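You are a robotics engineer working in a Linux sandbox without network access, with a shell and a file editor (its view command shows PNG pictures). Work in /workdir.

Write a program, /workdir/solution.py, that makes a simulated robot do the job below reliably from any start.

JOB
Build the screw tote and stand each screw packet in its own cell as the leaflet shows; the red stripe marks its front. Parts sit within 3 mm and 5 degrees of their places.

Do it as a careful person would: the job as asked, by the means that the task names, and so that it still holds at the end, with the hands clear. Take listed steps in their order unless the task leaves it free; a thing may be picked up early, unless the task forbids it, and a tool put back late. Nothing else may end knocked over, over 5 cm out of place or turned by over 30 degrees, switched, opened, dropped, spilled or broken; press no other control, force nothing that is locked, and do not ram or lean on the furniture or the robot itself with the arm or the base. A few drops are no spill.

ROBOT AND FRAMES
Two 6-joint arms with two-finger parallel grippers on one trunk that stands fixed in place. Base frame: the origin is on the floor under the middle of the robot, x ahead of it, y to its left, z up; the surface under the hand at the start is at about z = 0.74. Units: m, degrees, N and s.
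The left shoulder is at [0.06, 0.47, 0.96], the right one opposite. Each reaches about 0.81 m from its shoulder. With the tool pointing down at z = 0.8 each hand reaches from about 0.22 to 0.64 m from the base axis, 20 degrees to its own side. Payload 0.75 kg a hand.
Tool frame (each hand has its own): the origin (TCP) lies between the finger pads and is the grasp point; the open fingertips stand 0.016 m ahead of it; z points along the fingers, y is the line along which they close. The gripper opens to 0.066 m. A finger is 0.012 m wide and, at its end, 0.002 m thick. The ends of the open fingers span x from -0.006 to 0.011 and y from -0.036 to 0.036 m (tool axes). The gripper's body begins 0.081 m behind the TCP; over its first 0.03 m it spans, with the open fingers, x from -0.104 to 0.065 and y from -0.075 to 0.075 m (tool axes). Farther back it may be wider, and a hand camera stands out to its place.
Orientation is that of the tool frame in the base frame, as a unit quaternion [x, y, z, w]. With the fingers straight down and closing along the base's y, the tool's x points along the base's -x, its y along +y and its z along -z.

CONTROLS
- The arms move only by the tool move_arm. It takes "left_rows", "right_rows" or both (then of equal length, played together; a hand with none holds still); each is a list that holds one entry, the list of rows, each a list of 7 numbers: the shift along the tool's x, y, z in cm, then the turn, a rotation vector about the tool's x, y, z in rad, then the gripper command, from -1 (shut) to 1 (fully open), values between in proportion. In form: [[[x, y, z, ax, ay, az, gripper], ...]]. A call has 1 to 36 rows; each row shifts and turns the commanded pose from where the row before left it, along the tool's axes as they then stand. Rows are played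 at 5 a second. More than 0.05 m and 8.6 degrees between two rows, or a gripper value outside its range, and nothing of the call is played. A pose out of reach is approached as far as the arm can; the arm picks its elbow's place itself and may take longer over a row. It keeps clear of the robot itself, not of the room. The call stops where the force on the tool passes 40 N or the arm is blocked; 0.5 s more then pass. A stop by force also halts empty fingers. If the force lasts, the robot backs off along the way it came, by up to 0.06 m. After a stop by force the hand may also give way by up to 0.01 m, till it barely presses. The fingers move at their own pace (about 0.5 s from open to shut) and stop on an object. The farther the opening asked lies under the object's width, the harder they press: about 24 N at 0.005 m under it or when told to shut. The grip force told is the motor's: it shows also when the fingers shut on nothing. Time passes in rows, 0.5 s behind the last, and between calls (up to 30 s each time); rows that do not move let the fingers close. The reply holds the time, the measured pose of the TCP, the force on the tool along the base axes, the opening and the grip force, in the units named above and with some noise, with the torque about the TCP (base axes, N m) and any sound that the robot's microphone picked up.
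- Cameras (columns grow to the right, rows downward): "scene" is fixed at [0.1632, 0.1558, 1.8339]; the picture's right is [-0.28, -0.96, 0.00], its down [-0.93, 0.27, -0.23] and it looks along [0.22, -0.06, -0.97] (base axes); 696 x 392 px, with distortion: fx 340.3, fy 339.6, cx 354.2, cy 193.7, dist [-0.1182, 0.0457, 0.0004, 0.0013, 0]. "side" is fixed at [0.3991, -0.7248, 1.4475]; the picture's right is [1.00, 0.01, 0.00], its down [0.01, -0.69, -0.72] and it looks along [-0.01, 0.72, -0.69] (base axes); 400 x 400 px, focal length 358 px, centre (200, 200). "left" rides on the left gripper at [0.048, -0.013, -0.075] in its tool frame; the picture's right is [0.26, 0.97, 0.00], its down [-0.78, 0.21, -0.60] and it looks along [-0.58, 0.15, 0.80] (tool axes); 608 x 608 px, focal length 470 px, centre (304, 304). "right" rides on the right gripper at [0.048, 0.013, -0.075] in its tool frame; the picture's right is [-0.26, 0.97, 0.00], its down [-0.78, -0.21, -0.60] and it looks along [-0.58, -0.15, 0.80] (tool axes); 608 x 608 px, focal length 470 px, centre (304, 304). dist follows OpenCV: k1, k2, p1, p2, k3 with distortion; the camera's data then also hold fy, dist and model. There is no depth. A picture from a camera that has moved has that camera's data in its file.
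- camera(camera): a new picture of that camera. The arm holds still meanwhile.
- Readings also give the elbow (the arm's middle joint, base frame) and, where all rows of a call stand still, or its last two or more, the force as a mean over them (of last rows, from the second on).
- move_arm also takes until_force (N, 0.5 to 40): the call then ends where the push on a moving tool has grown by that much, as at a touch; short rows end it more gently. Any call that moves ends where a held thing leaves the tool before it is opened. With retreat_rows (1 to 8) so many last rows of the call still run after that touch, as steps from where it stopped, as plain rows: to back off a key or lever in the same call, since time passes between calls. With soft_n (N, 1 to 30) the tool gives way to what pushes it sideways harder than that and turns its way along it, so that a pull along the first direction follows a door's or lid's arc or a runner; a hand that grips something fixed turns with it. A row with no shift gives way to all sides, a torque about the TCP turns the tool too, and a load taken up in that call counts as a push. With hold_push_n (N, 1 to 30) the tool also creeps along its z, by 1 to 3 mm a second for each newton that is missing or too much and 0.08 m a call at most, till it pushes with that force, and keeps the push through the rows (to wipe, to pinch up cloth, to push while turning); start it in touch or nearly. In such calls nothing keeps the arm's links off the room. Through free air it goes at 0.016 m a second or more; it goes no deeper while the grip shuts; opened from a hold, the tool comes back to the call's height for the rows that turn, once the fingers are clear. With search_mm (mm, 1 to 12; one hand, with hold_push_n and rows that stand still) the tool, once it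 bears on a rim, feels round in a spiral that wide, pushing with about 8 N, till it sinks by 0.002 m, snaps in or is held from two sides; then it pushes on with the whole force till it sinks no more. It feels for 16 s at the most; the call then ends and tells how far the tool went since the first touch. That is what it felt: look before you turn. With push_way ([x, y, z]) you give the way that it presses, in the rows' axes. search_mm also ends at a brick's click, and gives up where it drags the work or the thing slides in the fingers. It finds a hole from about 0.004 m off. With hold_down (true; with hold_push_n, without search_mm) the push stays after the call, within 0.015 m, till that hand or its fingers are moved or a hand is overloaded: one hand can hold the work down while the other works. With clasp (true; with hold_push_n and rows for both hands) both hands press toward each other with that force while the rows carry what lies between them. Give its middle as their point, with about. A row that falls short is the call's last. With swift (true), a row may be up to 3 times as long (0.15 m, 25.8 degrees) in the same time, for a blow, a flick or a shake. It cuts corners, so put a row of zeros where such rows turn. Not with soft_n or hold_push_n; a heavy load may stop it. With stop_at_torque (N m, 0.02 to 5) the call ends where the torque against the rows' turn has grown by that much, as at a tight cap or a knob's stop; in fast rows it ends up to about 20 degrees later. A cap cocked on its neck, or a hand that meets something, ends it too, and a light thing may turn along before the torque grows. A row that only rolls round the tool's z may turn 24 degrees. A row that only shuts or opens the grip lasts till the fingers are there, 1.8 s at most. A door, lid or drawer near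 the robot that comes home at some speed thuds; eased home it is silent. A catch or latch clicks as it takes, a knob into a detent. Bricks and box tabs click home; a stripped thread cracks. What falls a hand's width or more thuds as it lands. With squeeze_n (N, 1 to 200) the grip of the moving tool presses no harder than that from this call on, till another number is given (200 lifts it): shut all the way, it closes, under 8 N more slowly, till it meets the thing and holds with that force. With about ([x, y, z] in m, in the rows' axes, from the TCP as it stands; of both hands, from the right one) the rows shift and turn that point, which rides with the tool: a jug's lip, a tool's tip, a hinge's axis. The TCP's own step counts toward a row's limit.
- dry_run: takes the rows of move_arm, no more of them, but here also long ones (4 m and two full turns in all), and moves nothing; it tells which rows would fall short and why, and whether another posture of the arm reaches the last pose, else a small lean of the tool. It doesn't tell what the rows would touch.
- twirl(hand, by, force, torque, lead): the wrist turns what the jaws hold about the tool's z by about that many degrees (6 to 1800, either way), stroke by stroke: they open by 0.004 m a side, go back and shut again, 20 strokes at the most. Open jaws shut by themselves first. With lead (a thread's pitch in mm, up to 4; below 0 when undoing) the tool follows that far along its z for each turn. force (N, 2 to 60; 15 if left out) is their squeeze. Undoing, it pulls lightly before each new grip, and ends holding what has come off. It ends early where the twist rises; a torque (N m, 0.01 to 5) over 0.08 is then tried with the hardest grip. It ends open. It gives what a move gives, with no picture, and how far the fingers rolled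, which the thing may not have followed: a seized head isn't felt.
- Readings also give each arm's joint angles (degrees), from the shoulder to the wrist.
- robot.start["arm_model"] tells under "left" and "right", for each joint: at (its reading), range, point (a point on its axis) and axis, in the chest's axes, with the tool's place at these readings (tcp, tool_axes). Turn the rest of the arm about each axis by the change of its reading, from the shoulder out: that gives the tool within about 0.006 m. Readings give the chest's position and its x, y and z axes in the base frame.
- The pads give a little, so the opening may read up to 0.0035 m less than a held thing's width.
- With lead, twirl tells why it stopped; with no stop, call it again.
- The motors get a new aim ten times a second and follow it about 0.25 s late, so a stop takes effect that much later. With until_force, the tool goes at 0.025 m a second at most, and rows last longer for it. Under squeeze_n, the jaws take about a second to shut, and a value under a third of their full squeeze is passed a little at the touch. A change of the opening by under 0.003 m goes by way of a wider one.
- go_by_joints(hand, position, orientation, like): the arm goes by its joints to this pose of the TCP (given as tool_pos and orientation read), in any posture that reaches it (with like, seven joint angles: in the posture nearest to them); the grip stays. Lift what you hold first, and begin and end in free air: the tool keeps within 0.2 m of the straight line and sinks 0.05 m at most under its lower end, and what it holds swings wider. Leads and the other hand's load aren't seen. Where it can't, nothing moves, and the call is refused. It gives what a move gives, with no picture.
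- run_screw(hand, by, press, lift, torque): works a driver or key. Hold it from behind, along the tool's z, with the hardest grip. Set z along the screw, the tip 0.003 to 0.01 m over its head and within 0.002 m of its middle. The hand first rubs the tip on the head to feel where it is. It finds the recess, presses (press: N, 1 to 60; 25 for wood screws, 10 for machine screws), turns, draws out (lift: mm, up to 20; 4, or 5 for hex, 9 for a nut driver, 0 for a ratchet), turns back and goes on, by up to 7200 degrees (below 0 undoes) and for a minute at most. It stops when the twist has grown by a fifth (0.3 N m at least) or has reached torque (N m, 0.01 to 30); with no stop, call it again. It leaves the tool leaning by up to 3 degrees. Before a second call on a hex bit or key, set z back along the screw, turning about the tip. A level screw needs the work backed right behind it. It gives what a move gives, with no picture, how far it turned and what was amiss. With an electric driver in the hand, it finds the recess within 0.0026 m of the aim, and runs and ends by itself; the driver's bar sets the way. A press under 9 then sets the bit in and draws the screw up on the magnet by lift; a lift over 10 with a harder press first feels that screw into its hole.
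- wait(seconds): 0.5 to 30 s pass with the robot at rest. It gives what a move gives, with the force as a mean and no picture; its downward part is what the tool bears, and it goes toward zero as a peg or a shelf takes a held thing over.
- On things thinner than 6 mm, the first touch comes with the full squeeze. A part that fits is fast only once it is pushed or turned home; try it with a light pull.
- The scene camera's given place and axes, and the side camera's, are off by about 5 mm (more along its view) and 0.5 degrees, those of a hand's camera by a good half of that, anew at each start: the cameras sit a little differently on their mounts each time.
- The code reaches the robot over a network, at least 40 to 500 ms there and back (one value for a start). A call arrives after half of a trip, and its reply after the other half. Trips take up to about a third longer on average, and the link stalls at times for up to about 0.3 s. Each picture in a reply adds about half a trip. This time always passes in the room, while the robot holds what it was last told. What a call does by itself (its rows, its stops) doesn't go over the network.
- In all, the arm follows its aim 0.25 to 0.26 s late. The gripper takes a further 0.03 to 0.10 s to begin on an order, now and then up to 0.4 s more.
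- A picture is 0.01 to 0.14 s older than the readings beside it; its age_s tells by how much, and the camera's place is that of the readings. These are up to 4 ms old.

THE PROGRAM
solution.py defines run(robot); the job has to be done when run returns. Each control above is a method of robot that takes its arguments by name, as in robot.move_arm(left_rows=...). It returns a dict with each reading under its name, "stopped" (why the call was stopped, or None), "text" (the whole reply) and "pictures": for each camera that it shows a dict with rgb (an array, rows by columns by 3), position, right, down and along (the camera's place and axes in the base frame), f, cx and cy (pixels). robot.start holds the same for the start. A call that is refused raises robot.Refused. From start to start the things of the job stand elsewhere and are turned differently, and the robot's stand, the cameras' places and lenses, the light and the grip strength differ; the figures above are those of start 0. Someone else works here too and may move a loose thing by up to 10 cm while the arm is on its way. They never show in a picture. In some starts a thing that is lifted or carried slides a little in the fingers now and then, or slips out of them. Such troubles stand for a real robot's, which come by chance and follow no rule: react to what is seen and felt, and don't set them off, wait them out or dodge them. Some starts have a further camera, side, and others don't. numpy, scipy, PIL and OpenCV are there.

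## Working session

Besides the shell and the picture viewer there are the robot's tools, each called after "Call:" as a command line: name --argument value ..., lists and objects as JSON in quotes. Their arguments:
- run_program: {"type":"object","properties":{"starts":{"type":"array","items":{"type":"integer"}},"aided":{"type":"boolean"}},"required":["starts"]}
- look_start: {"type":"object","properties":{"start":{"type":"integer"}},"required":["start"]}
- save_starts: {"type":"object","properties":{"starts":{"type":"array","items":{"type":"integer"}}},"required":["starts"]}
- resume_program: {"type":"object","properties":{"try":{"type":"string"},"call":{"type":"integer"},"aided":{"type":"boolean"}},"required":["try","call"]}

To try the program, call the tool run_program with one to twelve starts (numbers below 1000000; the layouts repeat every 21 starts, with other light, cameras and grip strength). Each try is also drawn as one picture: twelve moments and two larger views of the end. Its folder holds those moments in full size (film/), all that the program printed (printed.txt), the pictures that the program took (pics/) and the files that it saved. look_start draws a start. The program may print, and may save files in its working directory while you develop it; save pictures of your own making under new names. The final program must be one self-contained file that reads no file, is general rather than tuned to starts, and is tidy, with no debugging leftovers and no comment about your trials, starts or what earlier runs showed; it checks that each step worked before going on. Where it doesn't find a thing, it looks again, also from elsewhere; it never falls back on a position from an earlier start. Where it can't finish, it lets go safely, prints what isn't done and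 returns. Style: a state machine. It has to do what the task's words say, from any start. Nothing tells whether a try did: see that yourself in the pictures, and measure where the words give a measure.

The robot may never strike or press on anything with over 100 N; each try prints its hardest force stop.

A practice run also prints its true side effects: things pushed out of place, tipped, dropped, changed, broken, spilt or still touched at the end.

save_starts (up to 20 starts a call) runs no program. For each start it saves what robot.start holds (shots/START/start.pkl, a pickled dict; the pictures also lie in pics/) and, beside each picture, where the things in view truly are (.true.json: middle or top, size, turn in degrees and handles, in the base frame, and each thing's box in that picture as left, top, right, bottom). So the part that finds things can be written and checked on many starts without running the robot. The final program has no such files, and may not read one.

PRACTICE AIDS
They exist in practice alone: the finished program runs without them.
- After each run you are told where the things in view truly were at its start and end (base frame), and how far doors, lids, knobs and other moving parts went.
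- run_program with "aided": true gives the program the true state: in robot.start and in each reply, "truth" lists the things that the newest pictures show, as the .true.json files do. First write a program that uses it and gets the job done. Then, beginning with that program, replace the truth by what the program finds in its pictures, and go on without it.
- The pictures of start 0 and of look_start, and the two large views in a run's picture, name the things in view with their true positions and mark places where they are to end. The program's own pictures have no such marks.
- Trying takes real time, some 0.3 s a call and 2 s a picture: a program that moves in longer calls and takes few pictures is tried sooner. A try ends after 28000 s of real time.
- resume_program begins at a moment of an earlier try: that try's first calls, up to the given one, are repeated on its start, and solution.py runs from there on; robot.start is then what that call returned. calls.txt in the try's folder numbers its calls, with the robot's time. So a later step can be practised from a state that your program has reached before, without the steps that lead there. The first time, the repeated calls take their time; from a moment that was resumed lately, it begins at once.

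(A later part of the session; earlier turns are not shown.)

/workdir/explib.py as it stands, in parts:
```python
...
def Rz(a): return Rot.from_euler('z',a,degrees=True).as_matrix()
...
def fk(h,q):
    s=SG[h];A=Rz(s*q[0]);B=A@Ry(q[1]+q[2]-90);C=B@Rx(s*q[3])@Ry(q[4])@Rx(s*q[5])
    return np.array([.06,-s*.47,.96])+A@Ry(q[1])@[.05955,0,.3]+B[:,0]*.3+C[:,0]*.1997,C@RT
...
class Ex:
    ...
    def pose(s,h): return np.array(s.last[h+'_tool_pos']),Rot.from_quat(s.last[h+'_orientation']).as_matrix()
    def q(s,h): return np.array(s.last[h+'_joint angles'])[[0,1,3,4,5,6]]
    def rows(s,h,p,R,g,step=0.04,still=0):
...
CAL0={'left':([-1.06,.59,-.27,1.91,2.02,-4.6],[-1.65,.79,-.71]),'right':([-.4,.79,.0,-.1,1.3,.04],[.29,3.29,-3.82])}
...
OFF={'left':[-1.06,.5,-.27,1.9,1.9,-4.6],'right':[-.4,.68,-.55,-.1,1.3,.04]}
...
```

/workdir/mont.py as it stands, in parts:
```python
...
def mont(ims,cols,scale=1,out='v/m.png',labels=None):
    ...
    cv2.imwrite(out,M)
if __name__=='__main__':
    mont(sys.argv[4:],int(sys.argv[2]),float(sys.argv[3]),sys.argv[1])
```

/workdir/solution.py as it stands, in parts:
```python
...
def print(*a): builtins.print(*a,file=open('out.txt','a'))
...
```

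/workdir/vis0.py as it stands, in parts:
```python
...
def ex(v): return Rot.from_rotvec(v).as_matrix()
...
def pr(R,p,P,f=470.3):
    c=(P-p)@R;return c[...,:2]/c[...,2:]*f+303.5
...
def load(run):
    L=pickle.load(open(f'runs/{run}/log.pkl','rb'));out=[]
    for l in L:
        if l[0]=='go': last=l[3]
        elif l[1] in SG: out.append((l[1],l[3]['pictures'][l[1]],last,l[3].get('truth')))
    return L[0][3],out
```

View /workdir/v/m.png

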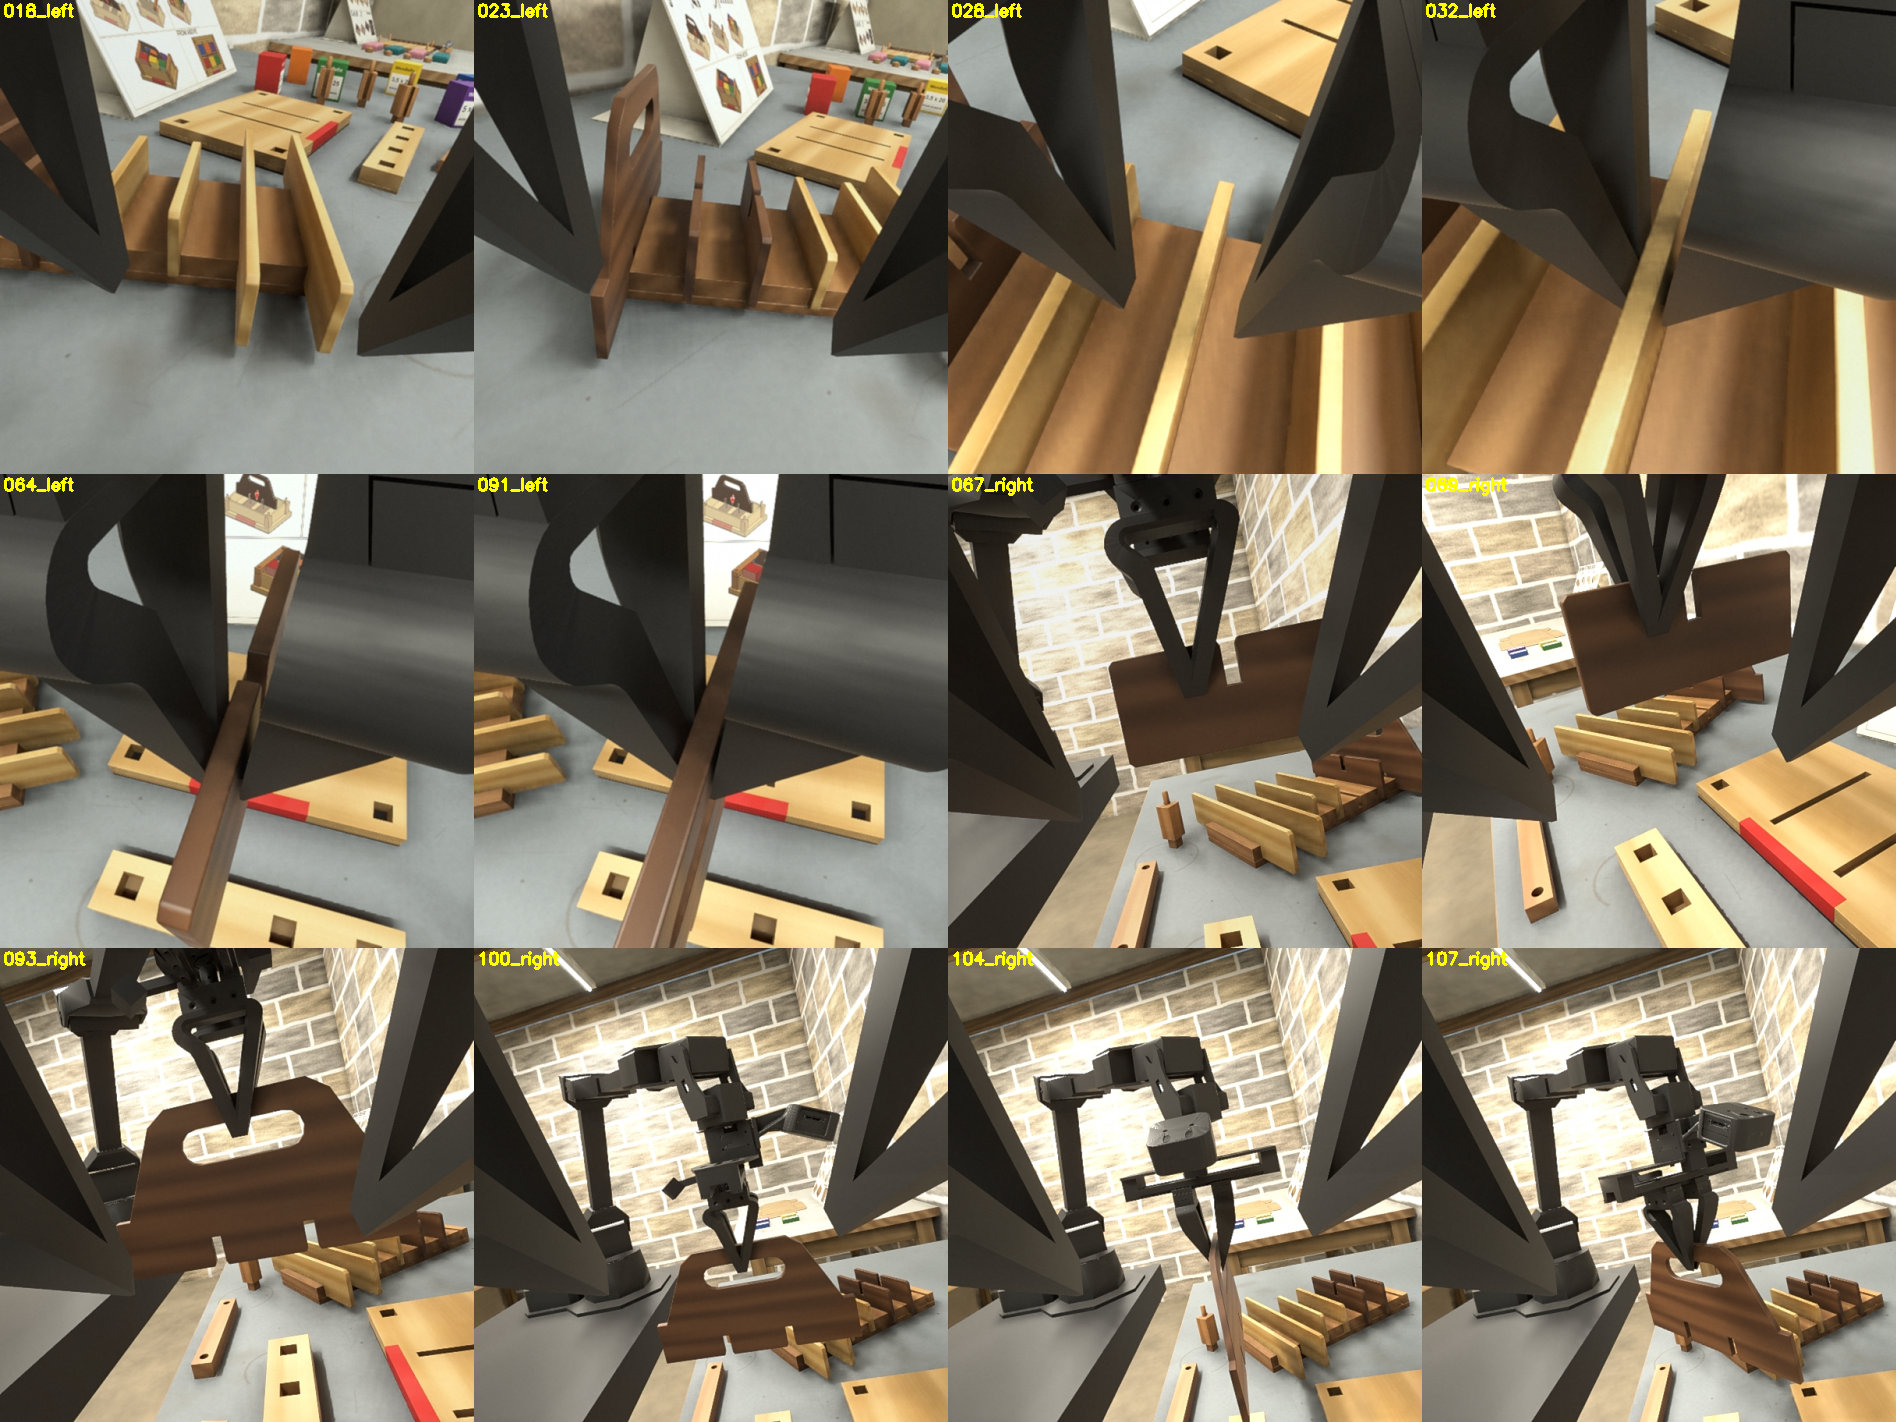

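```bash
cd /workdir; cat > geo1.py <<'E'
from vis0 import *;from mont import mont
MNT={'left':(np.array([48.3,-12.9,-75.0])/1000,np.array([-545.31,-419.18,1262.68])/1000),'right':(np.array([48.3,12.9,-75.0])/1000,np.array([-449.45,-583.22,1759.97])/1000)}
def tcam(h,rd):
    q=np.array(rd[h+'_joint angles'])[[0,1,3,4,5,6]];p,R=fk(h,q+OFF[h]);return R@ex(MNT[h][1]),p+R@(MNT[h][0]+np.array(CAL0[h][1])/1000),p,R
def rectify(rgb,R,p,o,ax,ay,xr,yr,s=4):
    X,Y=np.meshgrid(np.arange(xr[0],xr[1],1/s),np.arange(yr[0],yr[1],1/s));u=pr(R,p,o+X[...,None]*ax/1000+Y[...,None]*ay/1000).astype(np.float32)
    im=cv2.remap((255*(rgb[...,::-1]/255.)**.7).astype(np.uint8),u[...,0],u[...,1],cv2.INTER_CUBIC)
    for x in range(xr[0],xr[1],10):
        cv2.putText(im,str(x),((x-xr[0])*s-8,10),0,.35,(255,0,0))
        for y in range(yr[0],yr[1],10): cv2.circle(im,((x-xr[0])*s,(y-yr[0])*s),1,(255,255,0),-1)
    for y in range(yr[0],yr[1],10): cv2.putText(im,str(y),(0,(y-yr[0])*s+4),0,.35,(255,0,0))
    return im
if __name__=='__main__':
    st,V=load('007_start0');ims=[]
    h,pic,rd,_=V[21];R,p,_,_=tcam(h,rd);_,_,pt,Rt=tcam('left',rd);ims.append(rectify(pic['rgb'],R,p,pt-Rt[:,1]*.003,-Rt[:,0],Rt[:,2],(-110,110),(-10,130)))
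    h,pic,rd,_=V[17];R,p,_,_=tcam(h,rd);_,_,pt,Rt=tcam('left',rd);ims.append(rectify(pic['rgb'],R,p,pt-Rt[:,1]*.003,-Rt[:,0],Rt[:,2],(-50,90),(-20,70),6))
    for i in (2,3):
        h,pic,rd,_=V[i];R,p,_,_=tcam(h,rd);W=Rz(-62);ims.append(rectify(pic['rgb'],R,p,np.array([.484,.362,.74])-W[:,0]*.05,W[:,1],-W[:,2],(-150,70) if i==2 else(-70,150),(-60,10)))
    mont(ims,2)
E
python3 - <<'E'
from vis0 import *
st,V=load('007_start0');print([(i,v[0]) for i,v in enumerate(V)])
E
python3 geo1.py
```

```text
[(0, 'left'), (1, 'left'), (2, 'left'), (3, 'left'), (4, 'left'), (5, 'left'), (6, 'left'), (7, 'right'), (8, 'right'), (9, 'left'), (10, 'left'), (11, 'left'), (12, 'right'), (13, 'right'), (14, 'left'), (15, 'left'), (16, 'left'), (17, 'right'), (18, 'right'), (19, 'right'), (20, 'right'), (21, 'right')]
```

View /workdir/v/m.png

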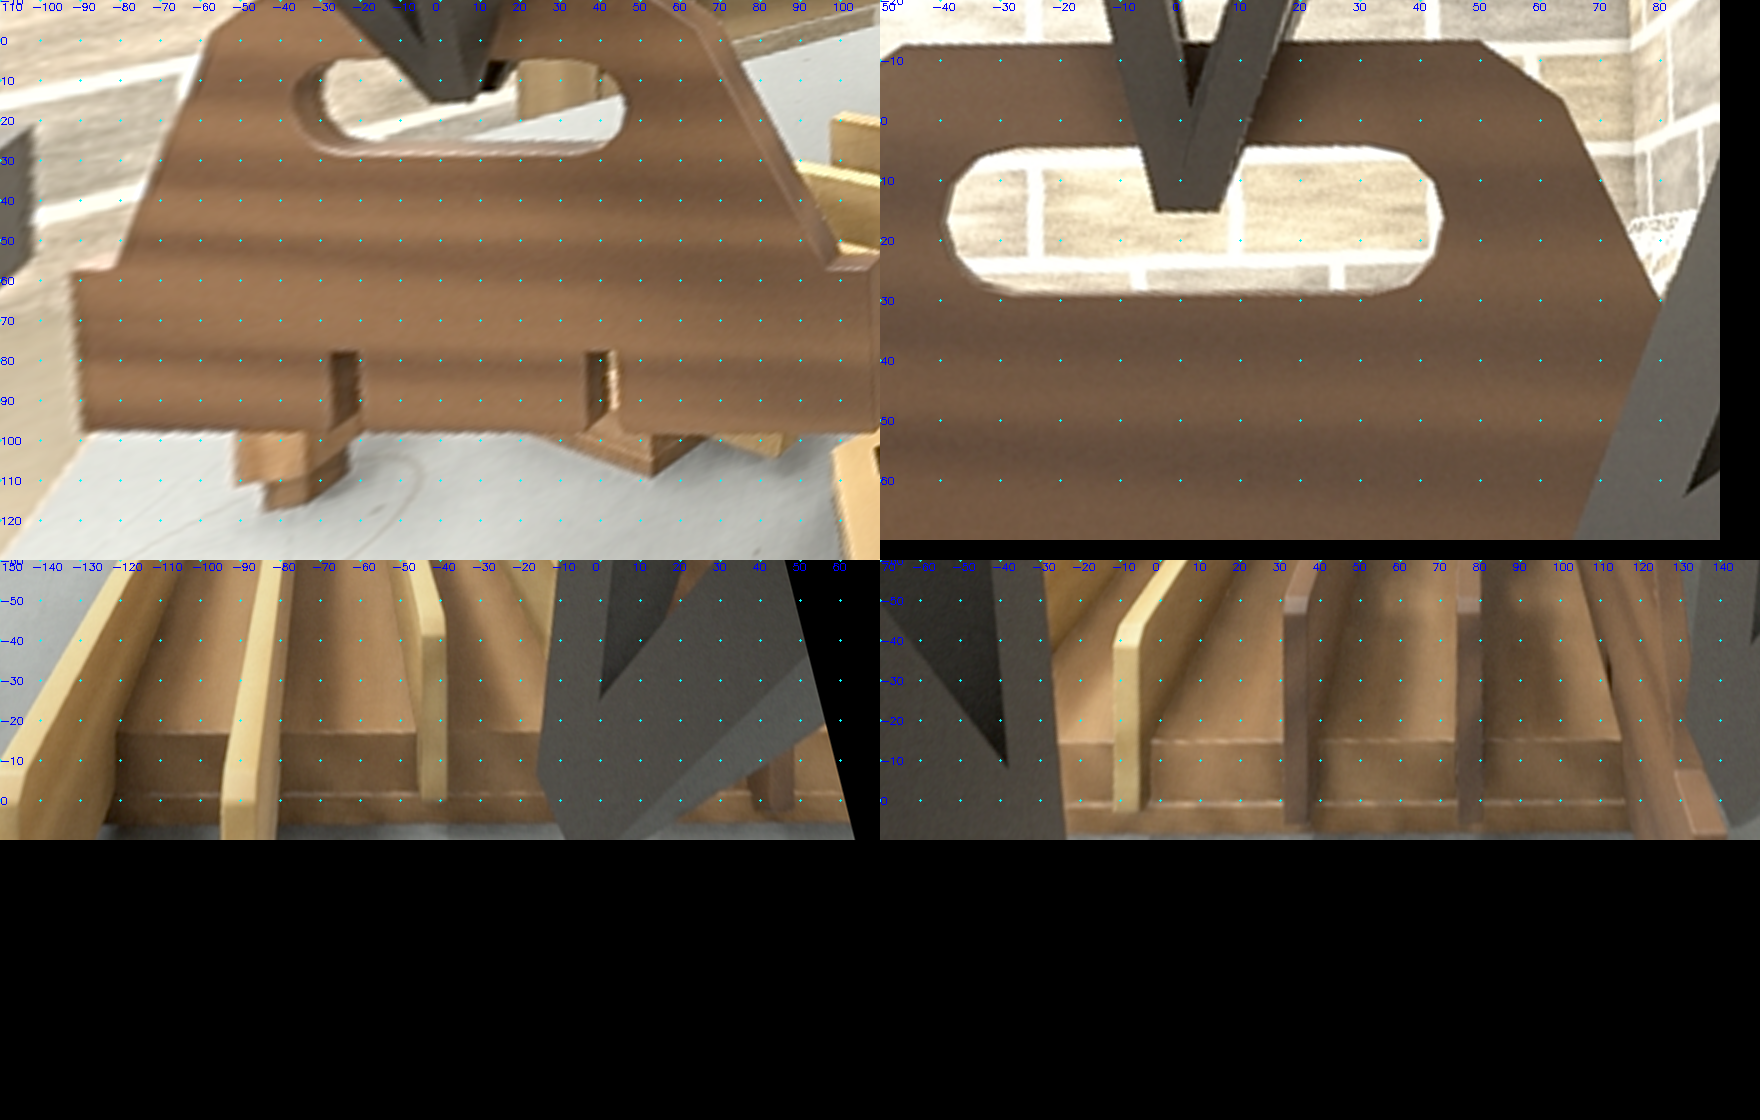

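```bash
cd /workdir; cat > geo2.py <<'E'
from geo1 import *
P='runs/006_start0/pics/';ims=[]
h='left';R=ex(MNT[h][1]);p=MNT[h][0]+np.array(CAL0[h][1])/1000
rd=lambda n:cv2.imread(P+n+'_left.png')[...,::-1]
A=np.array
ims.append(rectify(rd('009'),R,p,A([0,.033,0]),A([1,0,0]),A([0,0,1]),(-30,40),(-60,30),7))
ims.append(rectify(rd('018'),R,p,A([0,.0206,0]),A([1,0,0]),A([0,0,1]),(-30,40),(-60,30),7))
ims.append(rectify(rd('023'),R,p,A([.006+.016*.33,0,0]),A([0,1,0]),A([-.33,0,1]),(-40,40),(-60,30),7))
st,V=load('007_start0')
h,pic,r,_=V[12];R,p,_,_=tcam(h,r);_,_,pt,Rt=tcam('left',r);ims.append(rectify(pic['rgb'],R,p,pt-Rt[:,1]*.012,Rt[:,0],Rt[:,2],(-40,50),(-90,20),5))
h,pic,r,_=V[19];R,p,_,_=tcam(h,r);_,_,pt,Rt=tcam('left',r);ims.append(rectify(pic['rgb'],R,p,pt,Rt[:,0],Rt[:,2],(-130,80),(-240,20),2))
h,pic,r,_=V[20];R,p,_,_=tcam(h,r);_,_,pt,Rt=tcam('left',r);ims.append(rectify(pic['rgb'],R,p,pt,Rt[:,1],Rt[:,2],(-90,90),(-180,20),3))
mont(ims,3)
E
python3 geo2.py; grep -o ' w [0-9.]*' runs/006_start0/out.txt | sed -n 6,17p | tr '\n' ' '; grep -o ' w [0-9.]*' runs/007_start0/out.txt | sort | uniq -c
```

```text
 w 0.0659  w 0.0659  w 0.053  w 0.053  w 0.041  w 0.041  w 0.0218  w 0.0218  w 0.0059  w 0.0059  w 0.0  w 0.0       7  w 0.0031
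     16  w 0.0051
     13  w 0.03
     27  w 0.0659
```

View /workdir/v/m.png

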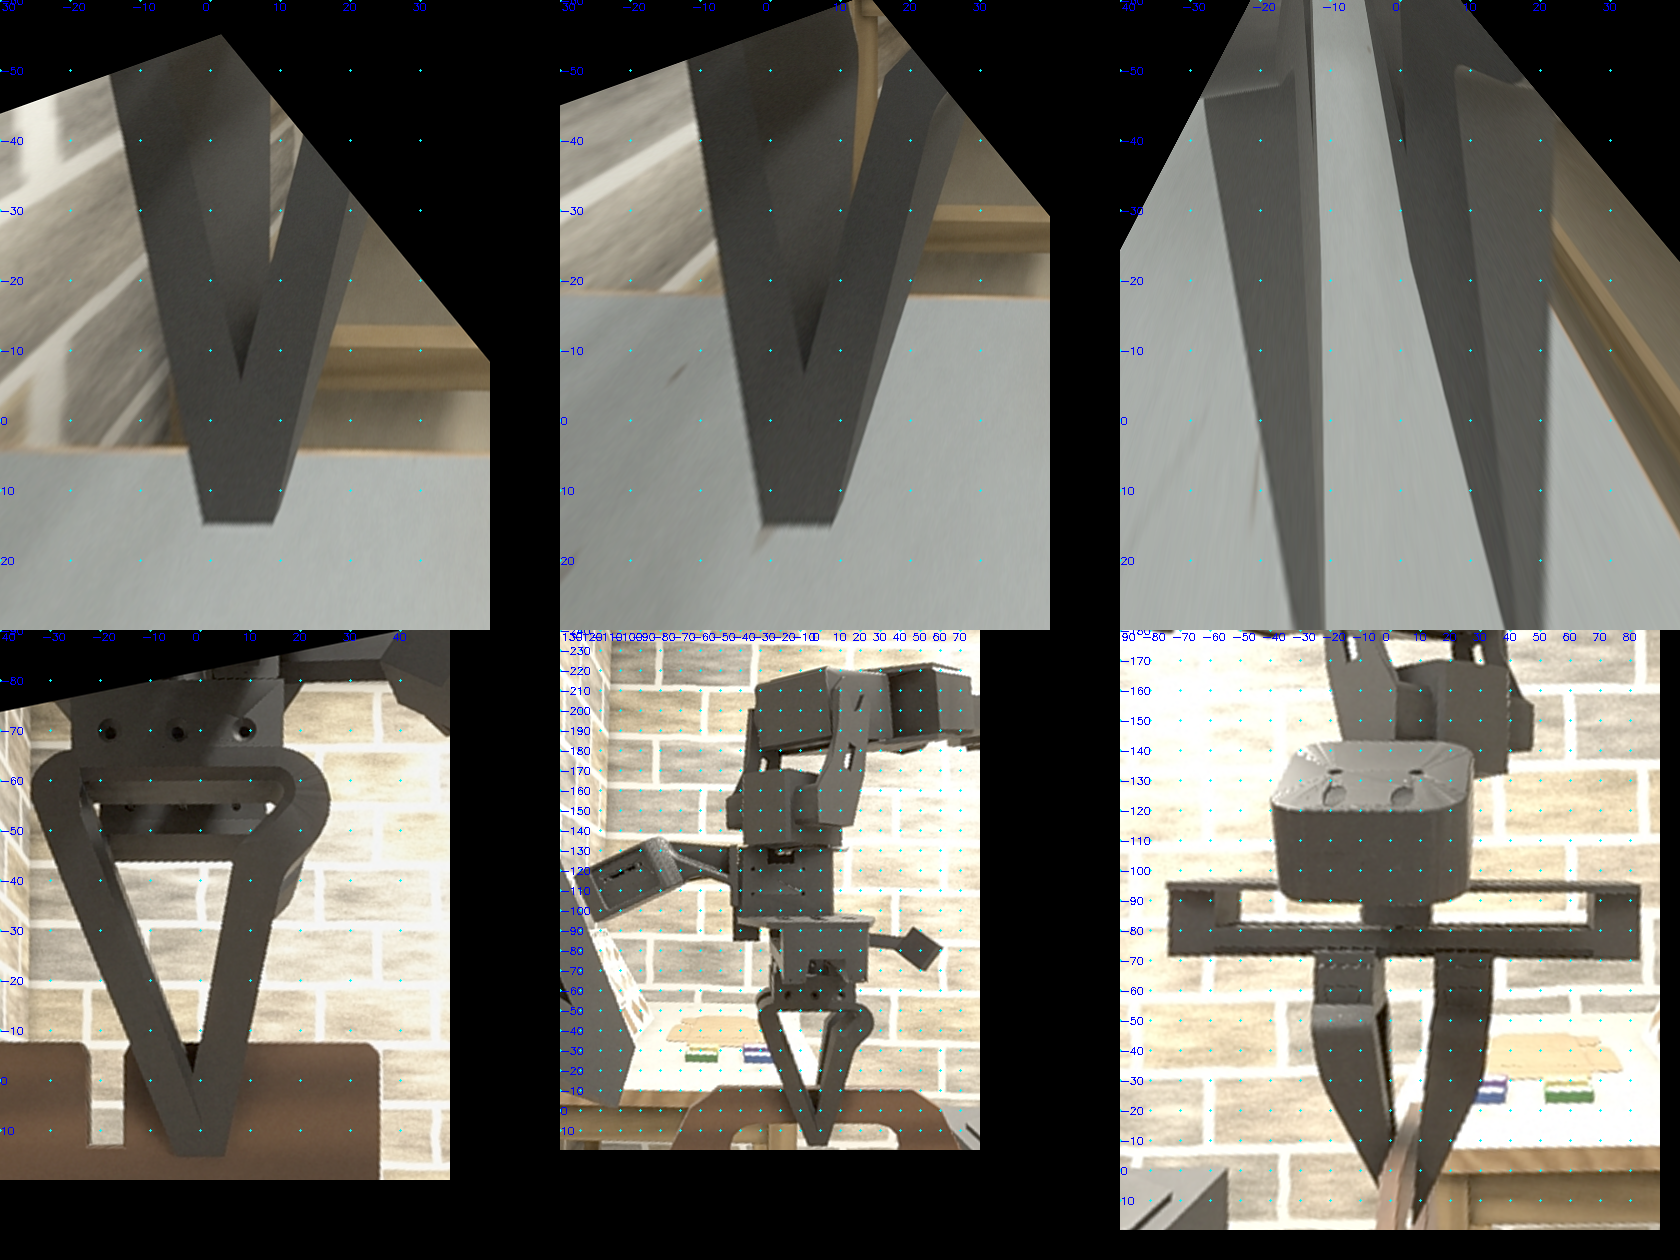

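```bash
cd /workdir && ls && cat explib.py
```

```text
cal1.pkl
cal1.py
cal2.py
cal3.py
explib.py
fr1.pkl
fr1.py
fr2.py
fr3.py
geo1.py
geo2.py
mont.py
ortho.py
pics
plot.py
runs
shots
solution.py
start0
v
vis0.py
import numpy as np, pickle, cv2, math
from scipy.spatial.transform import Rotation as Rot, Slerp
DOWN=np.diag([-1.,1,-1])
def Rz(a): return Rot.from_euler('z',a,degrees=True).as_matrix()
def Ry(a): return Rot.from_euler('y',a,degrees=True).as_matrix()
def Rx(a): return Rot.from_euler('x',a,degrees=True).as_matrix()
SG={'left':-1,'right':1}
RT=np.array([[0,0,1.],[0,1,0],[-1,0,0]])
def fk(h,q):
    s=SG[h];A=Rz(s*q[0]);B=A@Ry(q[1]+q[2]-90);C=B@Rx(s*q[3])@Ry(q[4])@Rx(s*q[5])
    return np.array([.06,-s*.47,.96])+A@Ry(q[1])@[.05955,0,.3]+B[:,0]*.3+C[:,0]*.1997,C@RT
def ik(h,p,R,lim=.603):
    s=SG[h];w=np.array(p)-R[:,2]*.1997-[.06,-s*.47,.96];d=np.linalg.norm(w);L=math.hypot(.05955,.3)
    if d>lim: return None
    d=min(d,.6058)
    az=math.degrees(math.atan2(w[1],w[0]));el=math.degrees(math.asin(w[2]/d))
    a=math.degrees(math.acos((L*L+d*d-.09)/(2*L*d)));b=math.degrees(math.acos((.09+d*d-L*L)/(.6*d)))
    q2=90-(el+a)-math.degrees(math.atan2(.05955,.3));pitch=b-el
    M=(Rz(az)@Ry(pitch)).T@R@RT.T
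    q5=math.degrees(math.acos(np.clip(M[0,0],-1,1)));q4=math.degrees(math.atan2(M[1,0],-M[2,0]));q6=math.degrees(math.atan2(M[0,1],M[0,2]))
    return np.array([s*az,q2,pitch+90-q2,s*q4,q5,s*q6])
def tool(az,tilt): return Rz(az)@Ry(-tilt)@DOWN
class Ex:
    def __init__(s,robot):
        s.r=robot; s.last=robot.start; s.log=[('go','left',None,robot.start)]
        s.cmd={h:s.pose(h) for h in('left','right')}; s.g={'left':1.,'right':1.}
    def pose(s,h): return np.array(s.last[h+'_tool_pos']),Rot.from_quat(s.last[h+'_orientation']).as_matrix()
    def q(s,h): return np.array(s.last[h+'_joint angles'])[[0,1,3,4,5,6]]
    def rows(s,h,p,R,g,step=0.04,still=0):
        p0,R0=s.cmd[h]; p=np.array(p,float)
        rv=Rot.from_matrix(R0.T@R).as_rotvec()
        n=max(1,math.ceil(np.linalg.norm(p-p0)/step),math.ceil(np.linalg.norm(rv)/0.14))
        out=[];Rc=R0
        for i in range(n):
            out.append([*(Rc.T@(p-p0)/n*100),*(rv/n),g]); Rc=Rc@Rot.from_rotvec(rv/n).as_matrix()
        return [[float(x) for x in r] for r in out]+[[0,0,0,0,0,0,g]]*still
    def report(s,h):
        p,R=s.cmd[h];pm,Rm=s.pose(h)
        print('go',h,'t',s.last['time_s'],np.round(p,3),'err',np.round((pm-p)*1000,1),'dq',np.round(s.q(h)-ik(h,p,R),1),'F',s.last[h+'_wrist_force'],'w',s.last[h+'_width'],s.last['stopped'],[k+str(v) for k,v in s.last.items() if 'reach' in k or 'sound' in k])
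        s.log.append(('go',h,s.cmd[h],s.last)); return s.last
    def go(s,h,p,R,g=None,step=0.04,still=0,**kw):
        if ik(h,p,R) is None: print('UNREACH',h,p); return
        if g is not None: s.g[h]=g
        s.last=s.r.move_arm(**{h+'_rows':[s.rows(h,p,R,s.g[h],step,still)]},**kw)
        s.cmd[h]=(np.array(p,float),R)
        return s.report(h)
    def goj(s,h,p,R,g=None,still=1):
        q1=ik(h,p,R)
        if q1 is None: print('UNREACH',h,p); return
        if g is not None: s.g[h]=g
        q0=ik(h,*s.cmd[h]);n=1
        while True:
            P=[s.cmd[h]]+[fk(h,q0+(q1-q0)*(i+1)/n) for i in range(n)]
            rows=np.array([[*(a[1].T@(b[0]-a[0])*100),*Rot.from_matrix(a[1].T@b[1]).as_rotvec(),s.g[h]] for a,b in zip(P,P[1:])])
            if np.linalg.norm(rows[:,:3],axis=1).max()<4.5 and np.linalg.norm(rows[:,3:6],axis=1).max()<.145: break
            n+=1
        rows=rows.tolist()+[[0,0,0,0,0,0,s.g[h]]]*still
        for i in range(0,len(rows),36): s.last=s.r.move_arm(**{h+'_rows':[rows[i:i+36]]})
        s.cmd[h]=(np.array(p,float),R)
        return s.report(h)
    def cam(s,c):
        r=s.r.camera(camera=c); s.log.append(('cam',c,None,r)); return r
    def save(s): pickle.dump(s.log,open('log.pkl','wb'))
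CAM={'left':(np.array([.048,-.013,-.075]),np.array([-.58,.15,.8])),'right':(np.array([.048,.013,-.075]),np.array([-.58,-.15,.8]))}
def view(h,target,d,az,tilt):
    R=tool(az,tilt);return np.array(target)-R@(CAM[h][0]+CAM[h][1]*d),R
CAL0={'left':([-1.06,.59,-.27,1.91,2.02,-4.6],[-1.65,.79,-.71]),'right':([-.4,.79,.0,-.1,1.3,.04],[.29,3.29,-3.82])}
def tq(h,p,R):
    q=ik(h,p,R);return None if q is None else q-np.array(OFF[h])
OFF={'left':[-1.06,.5,-.27,1.9,1.9,-4.6],'right':[-.4,.68,-.55,-.1,1.3,.04]}
def band(q):
    t=np.clip(q[1]/45,-.3,1.2);c=np.array([0,-.05+1.0*t,.1,0,0,0]);w=np.array([.15,.92+.38*t,.42,.22,.27,.13]);return c,w
def line(e,h,p,R,g=None,step=.01,still=0):
    if g is not None:e.g[h]=g
    q=e.q(h);p0,R0=fk(h,q+OFF[h]);rv=Rot.from_matrix(R0.T@R).as_rotvec();n=max(1,math.ceil(np.linalg.norm(p-p0)/step),math.ceil(np.linalg.norm(rv)/.1));P=[e.cmd[h]];q0=q
    for i in range(1,n+1):
        q1=tq(h,p0+(p-p0)*i/n,R0@Rot.from_rotvec(rv*i/n).as_matrix());c,w=band(q1);qc=q1-c+w*np.clip((q1-q)/.05,-1,1);P.append(fk(h,qc));dq=q1-q;q=q1
    rows=[[*map(float,a[1].T@(b[0]-a[0])*100),*map(float,Rot.from_matrix(a[1].T@b[1]).as_rotvec()),e.g[h]] for a,b in zip(P,P[1:])]+[[0,0,0,0,0,0,e.g[h]]]*still
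    e.last=e.r.move_arm(**{h+'_rows':[rows]});e.cmd[h]=P[-1];e.report(h);print('   line err',np.round((fk(h,e.q(h)+OFF[h])[0]-p)*1000,1),np.round(e.q(h)-q,2),np.sign(dq),e.last[h+'_grip_force'])
def jump(e,h,p,R,g=None):
    q=tq(h,p,R)
    if q is None or abs(q[5])>173 or q[4]>124: print('SKIP',p,q);return False
    e.goj(h,*fk(h,q),g);return True
def sync(e,h,p,R):
    e.last=e.r.go_by_joints(hand=h,position=list(p),orientation=Rot.from_matrix(R).as_quat().tolist());e.cmd[h]=(np.array(p),R);e.report(h)
```

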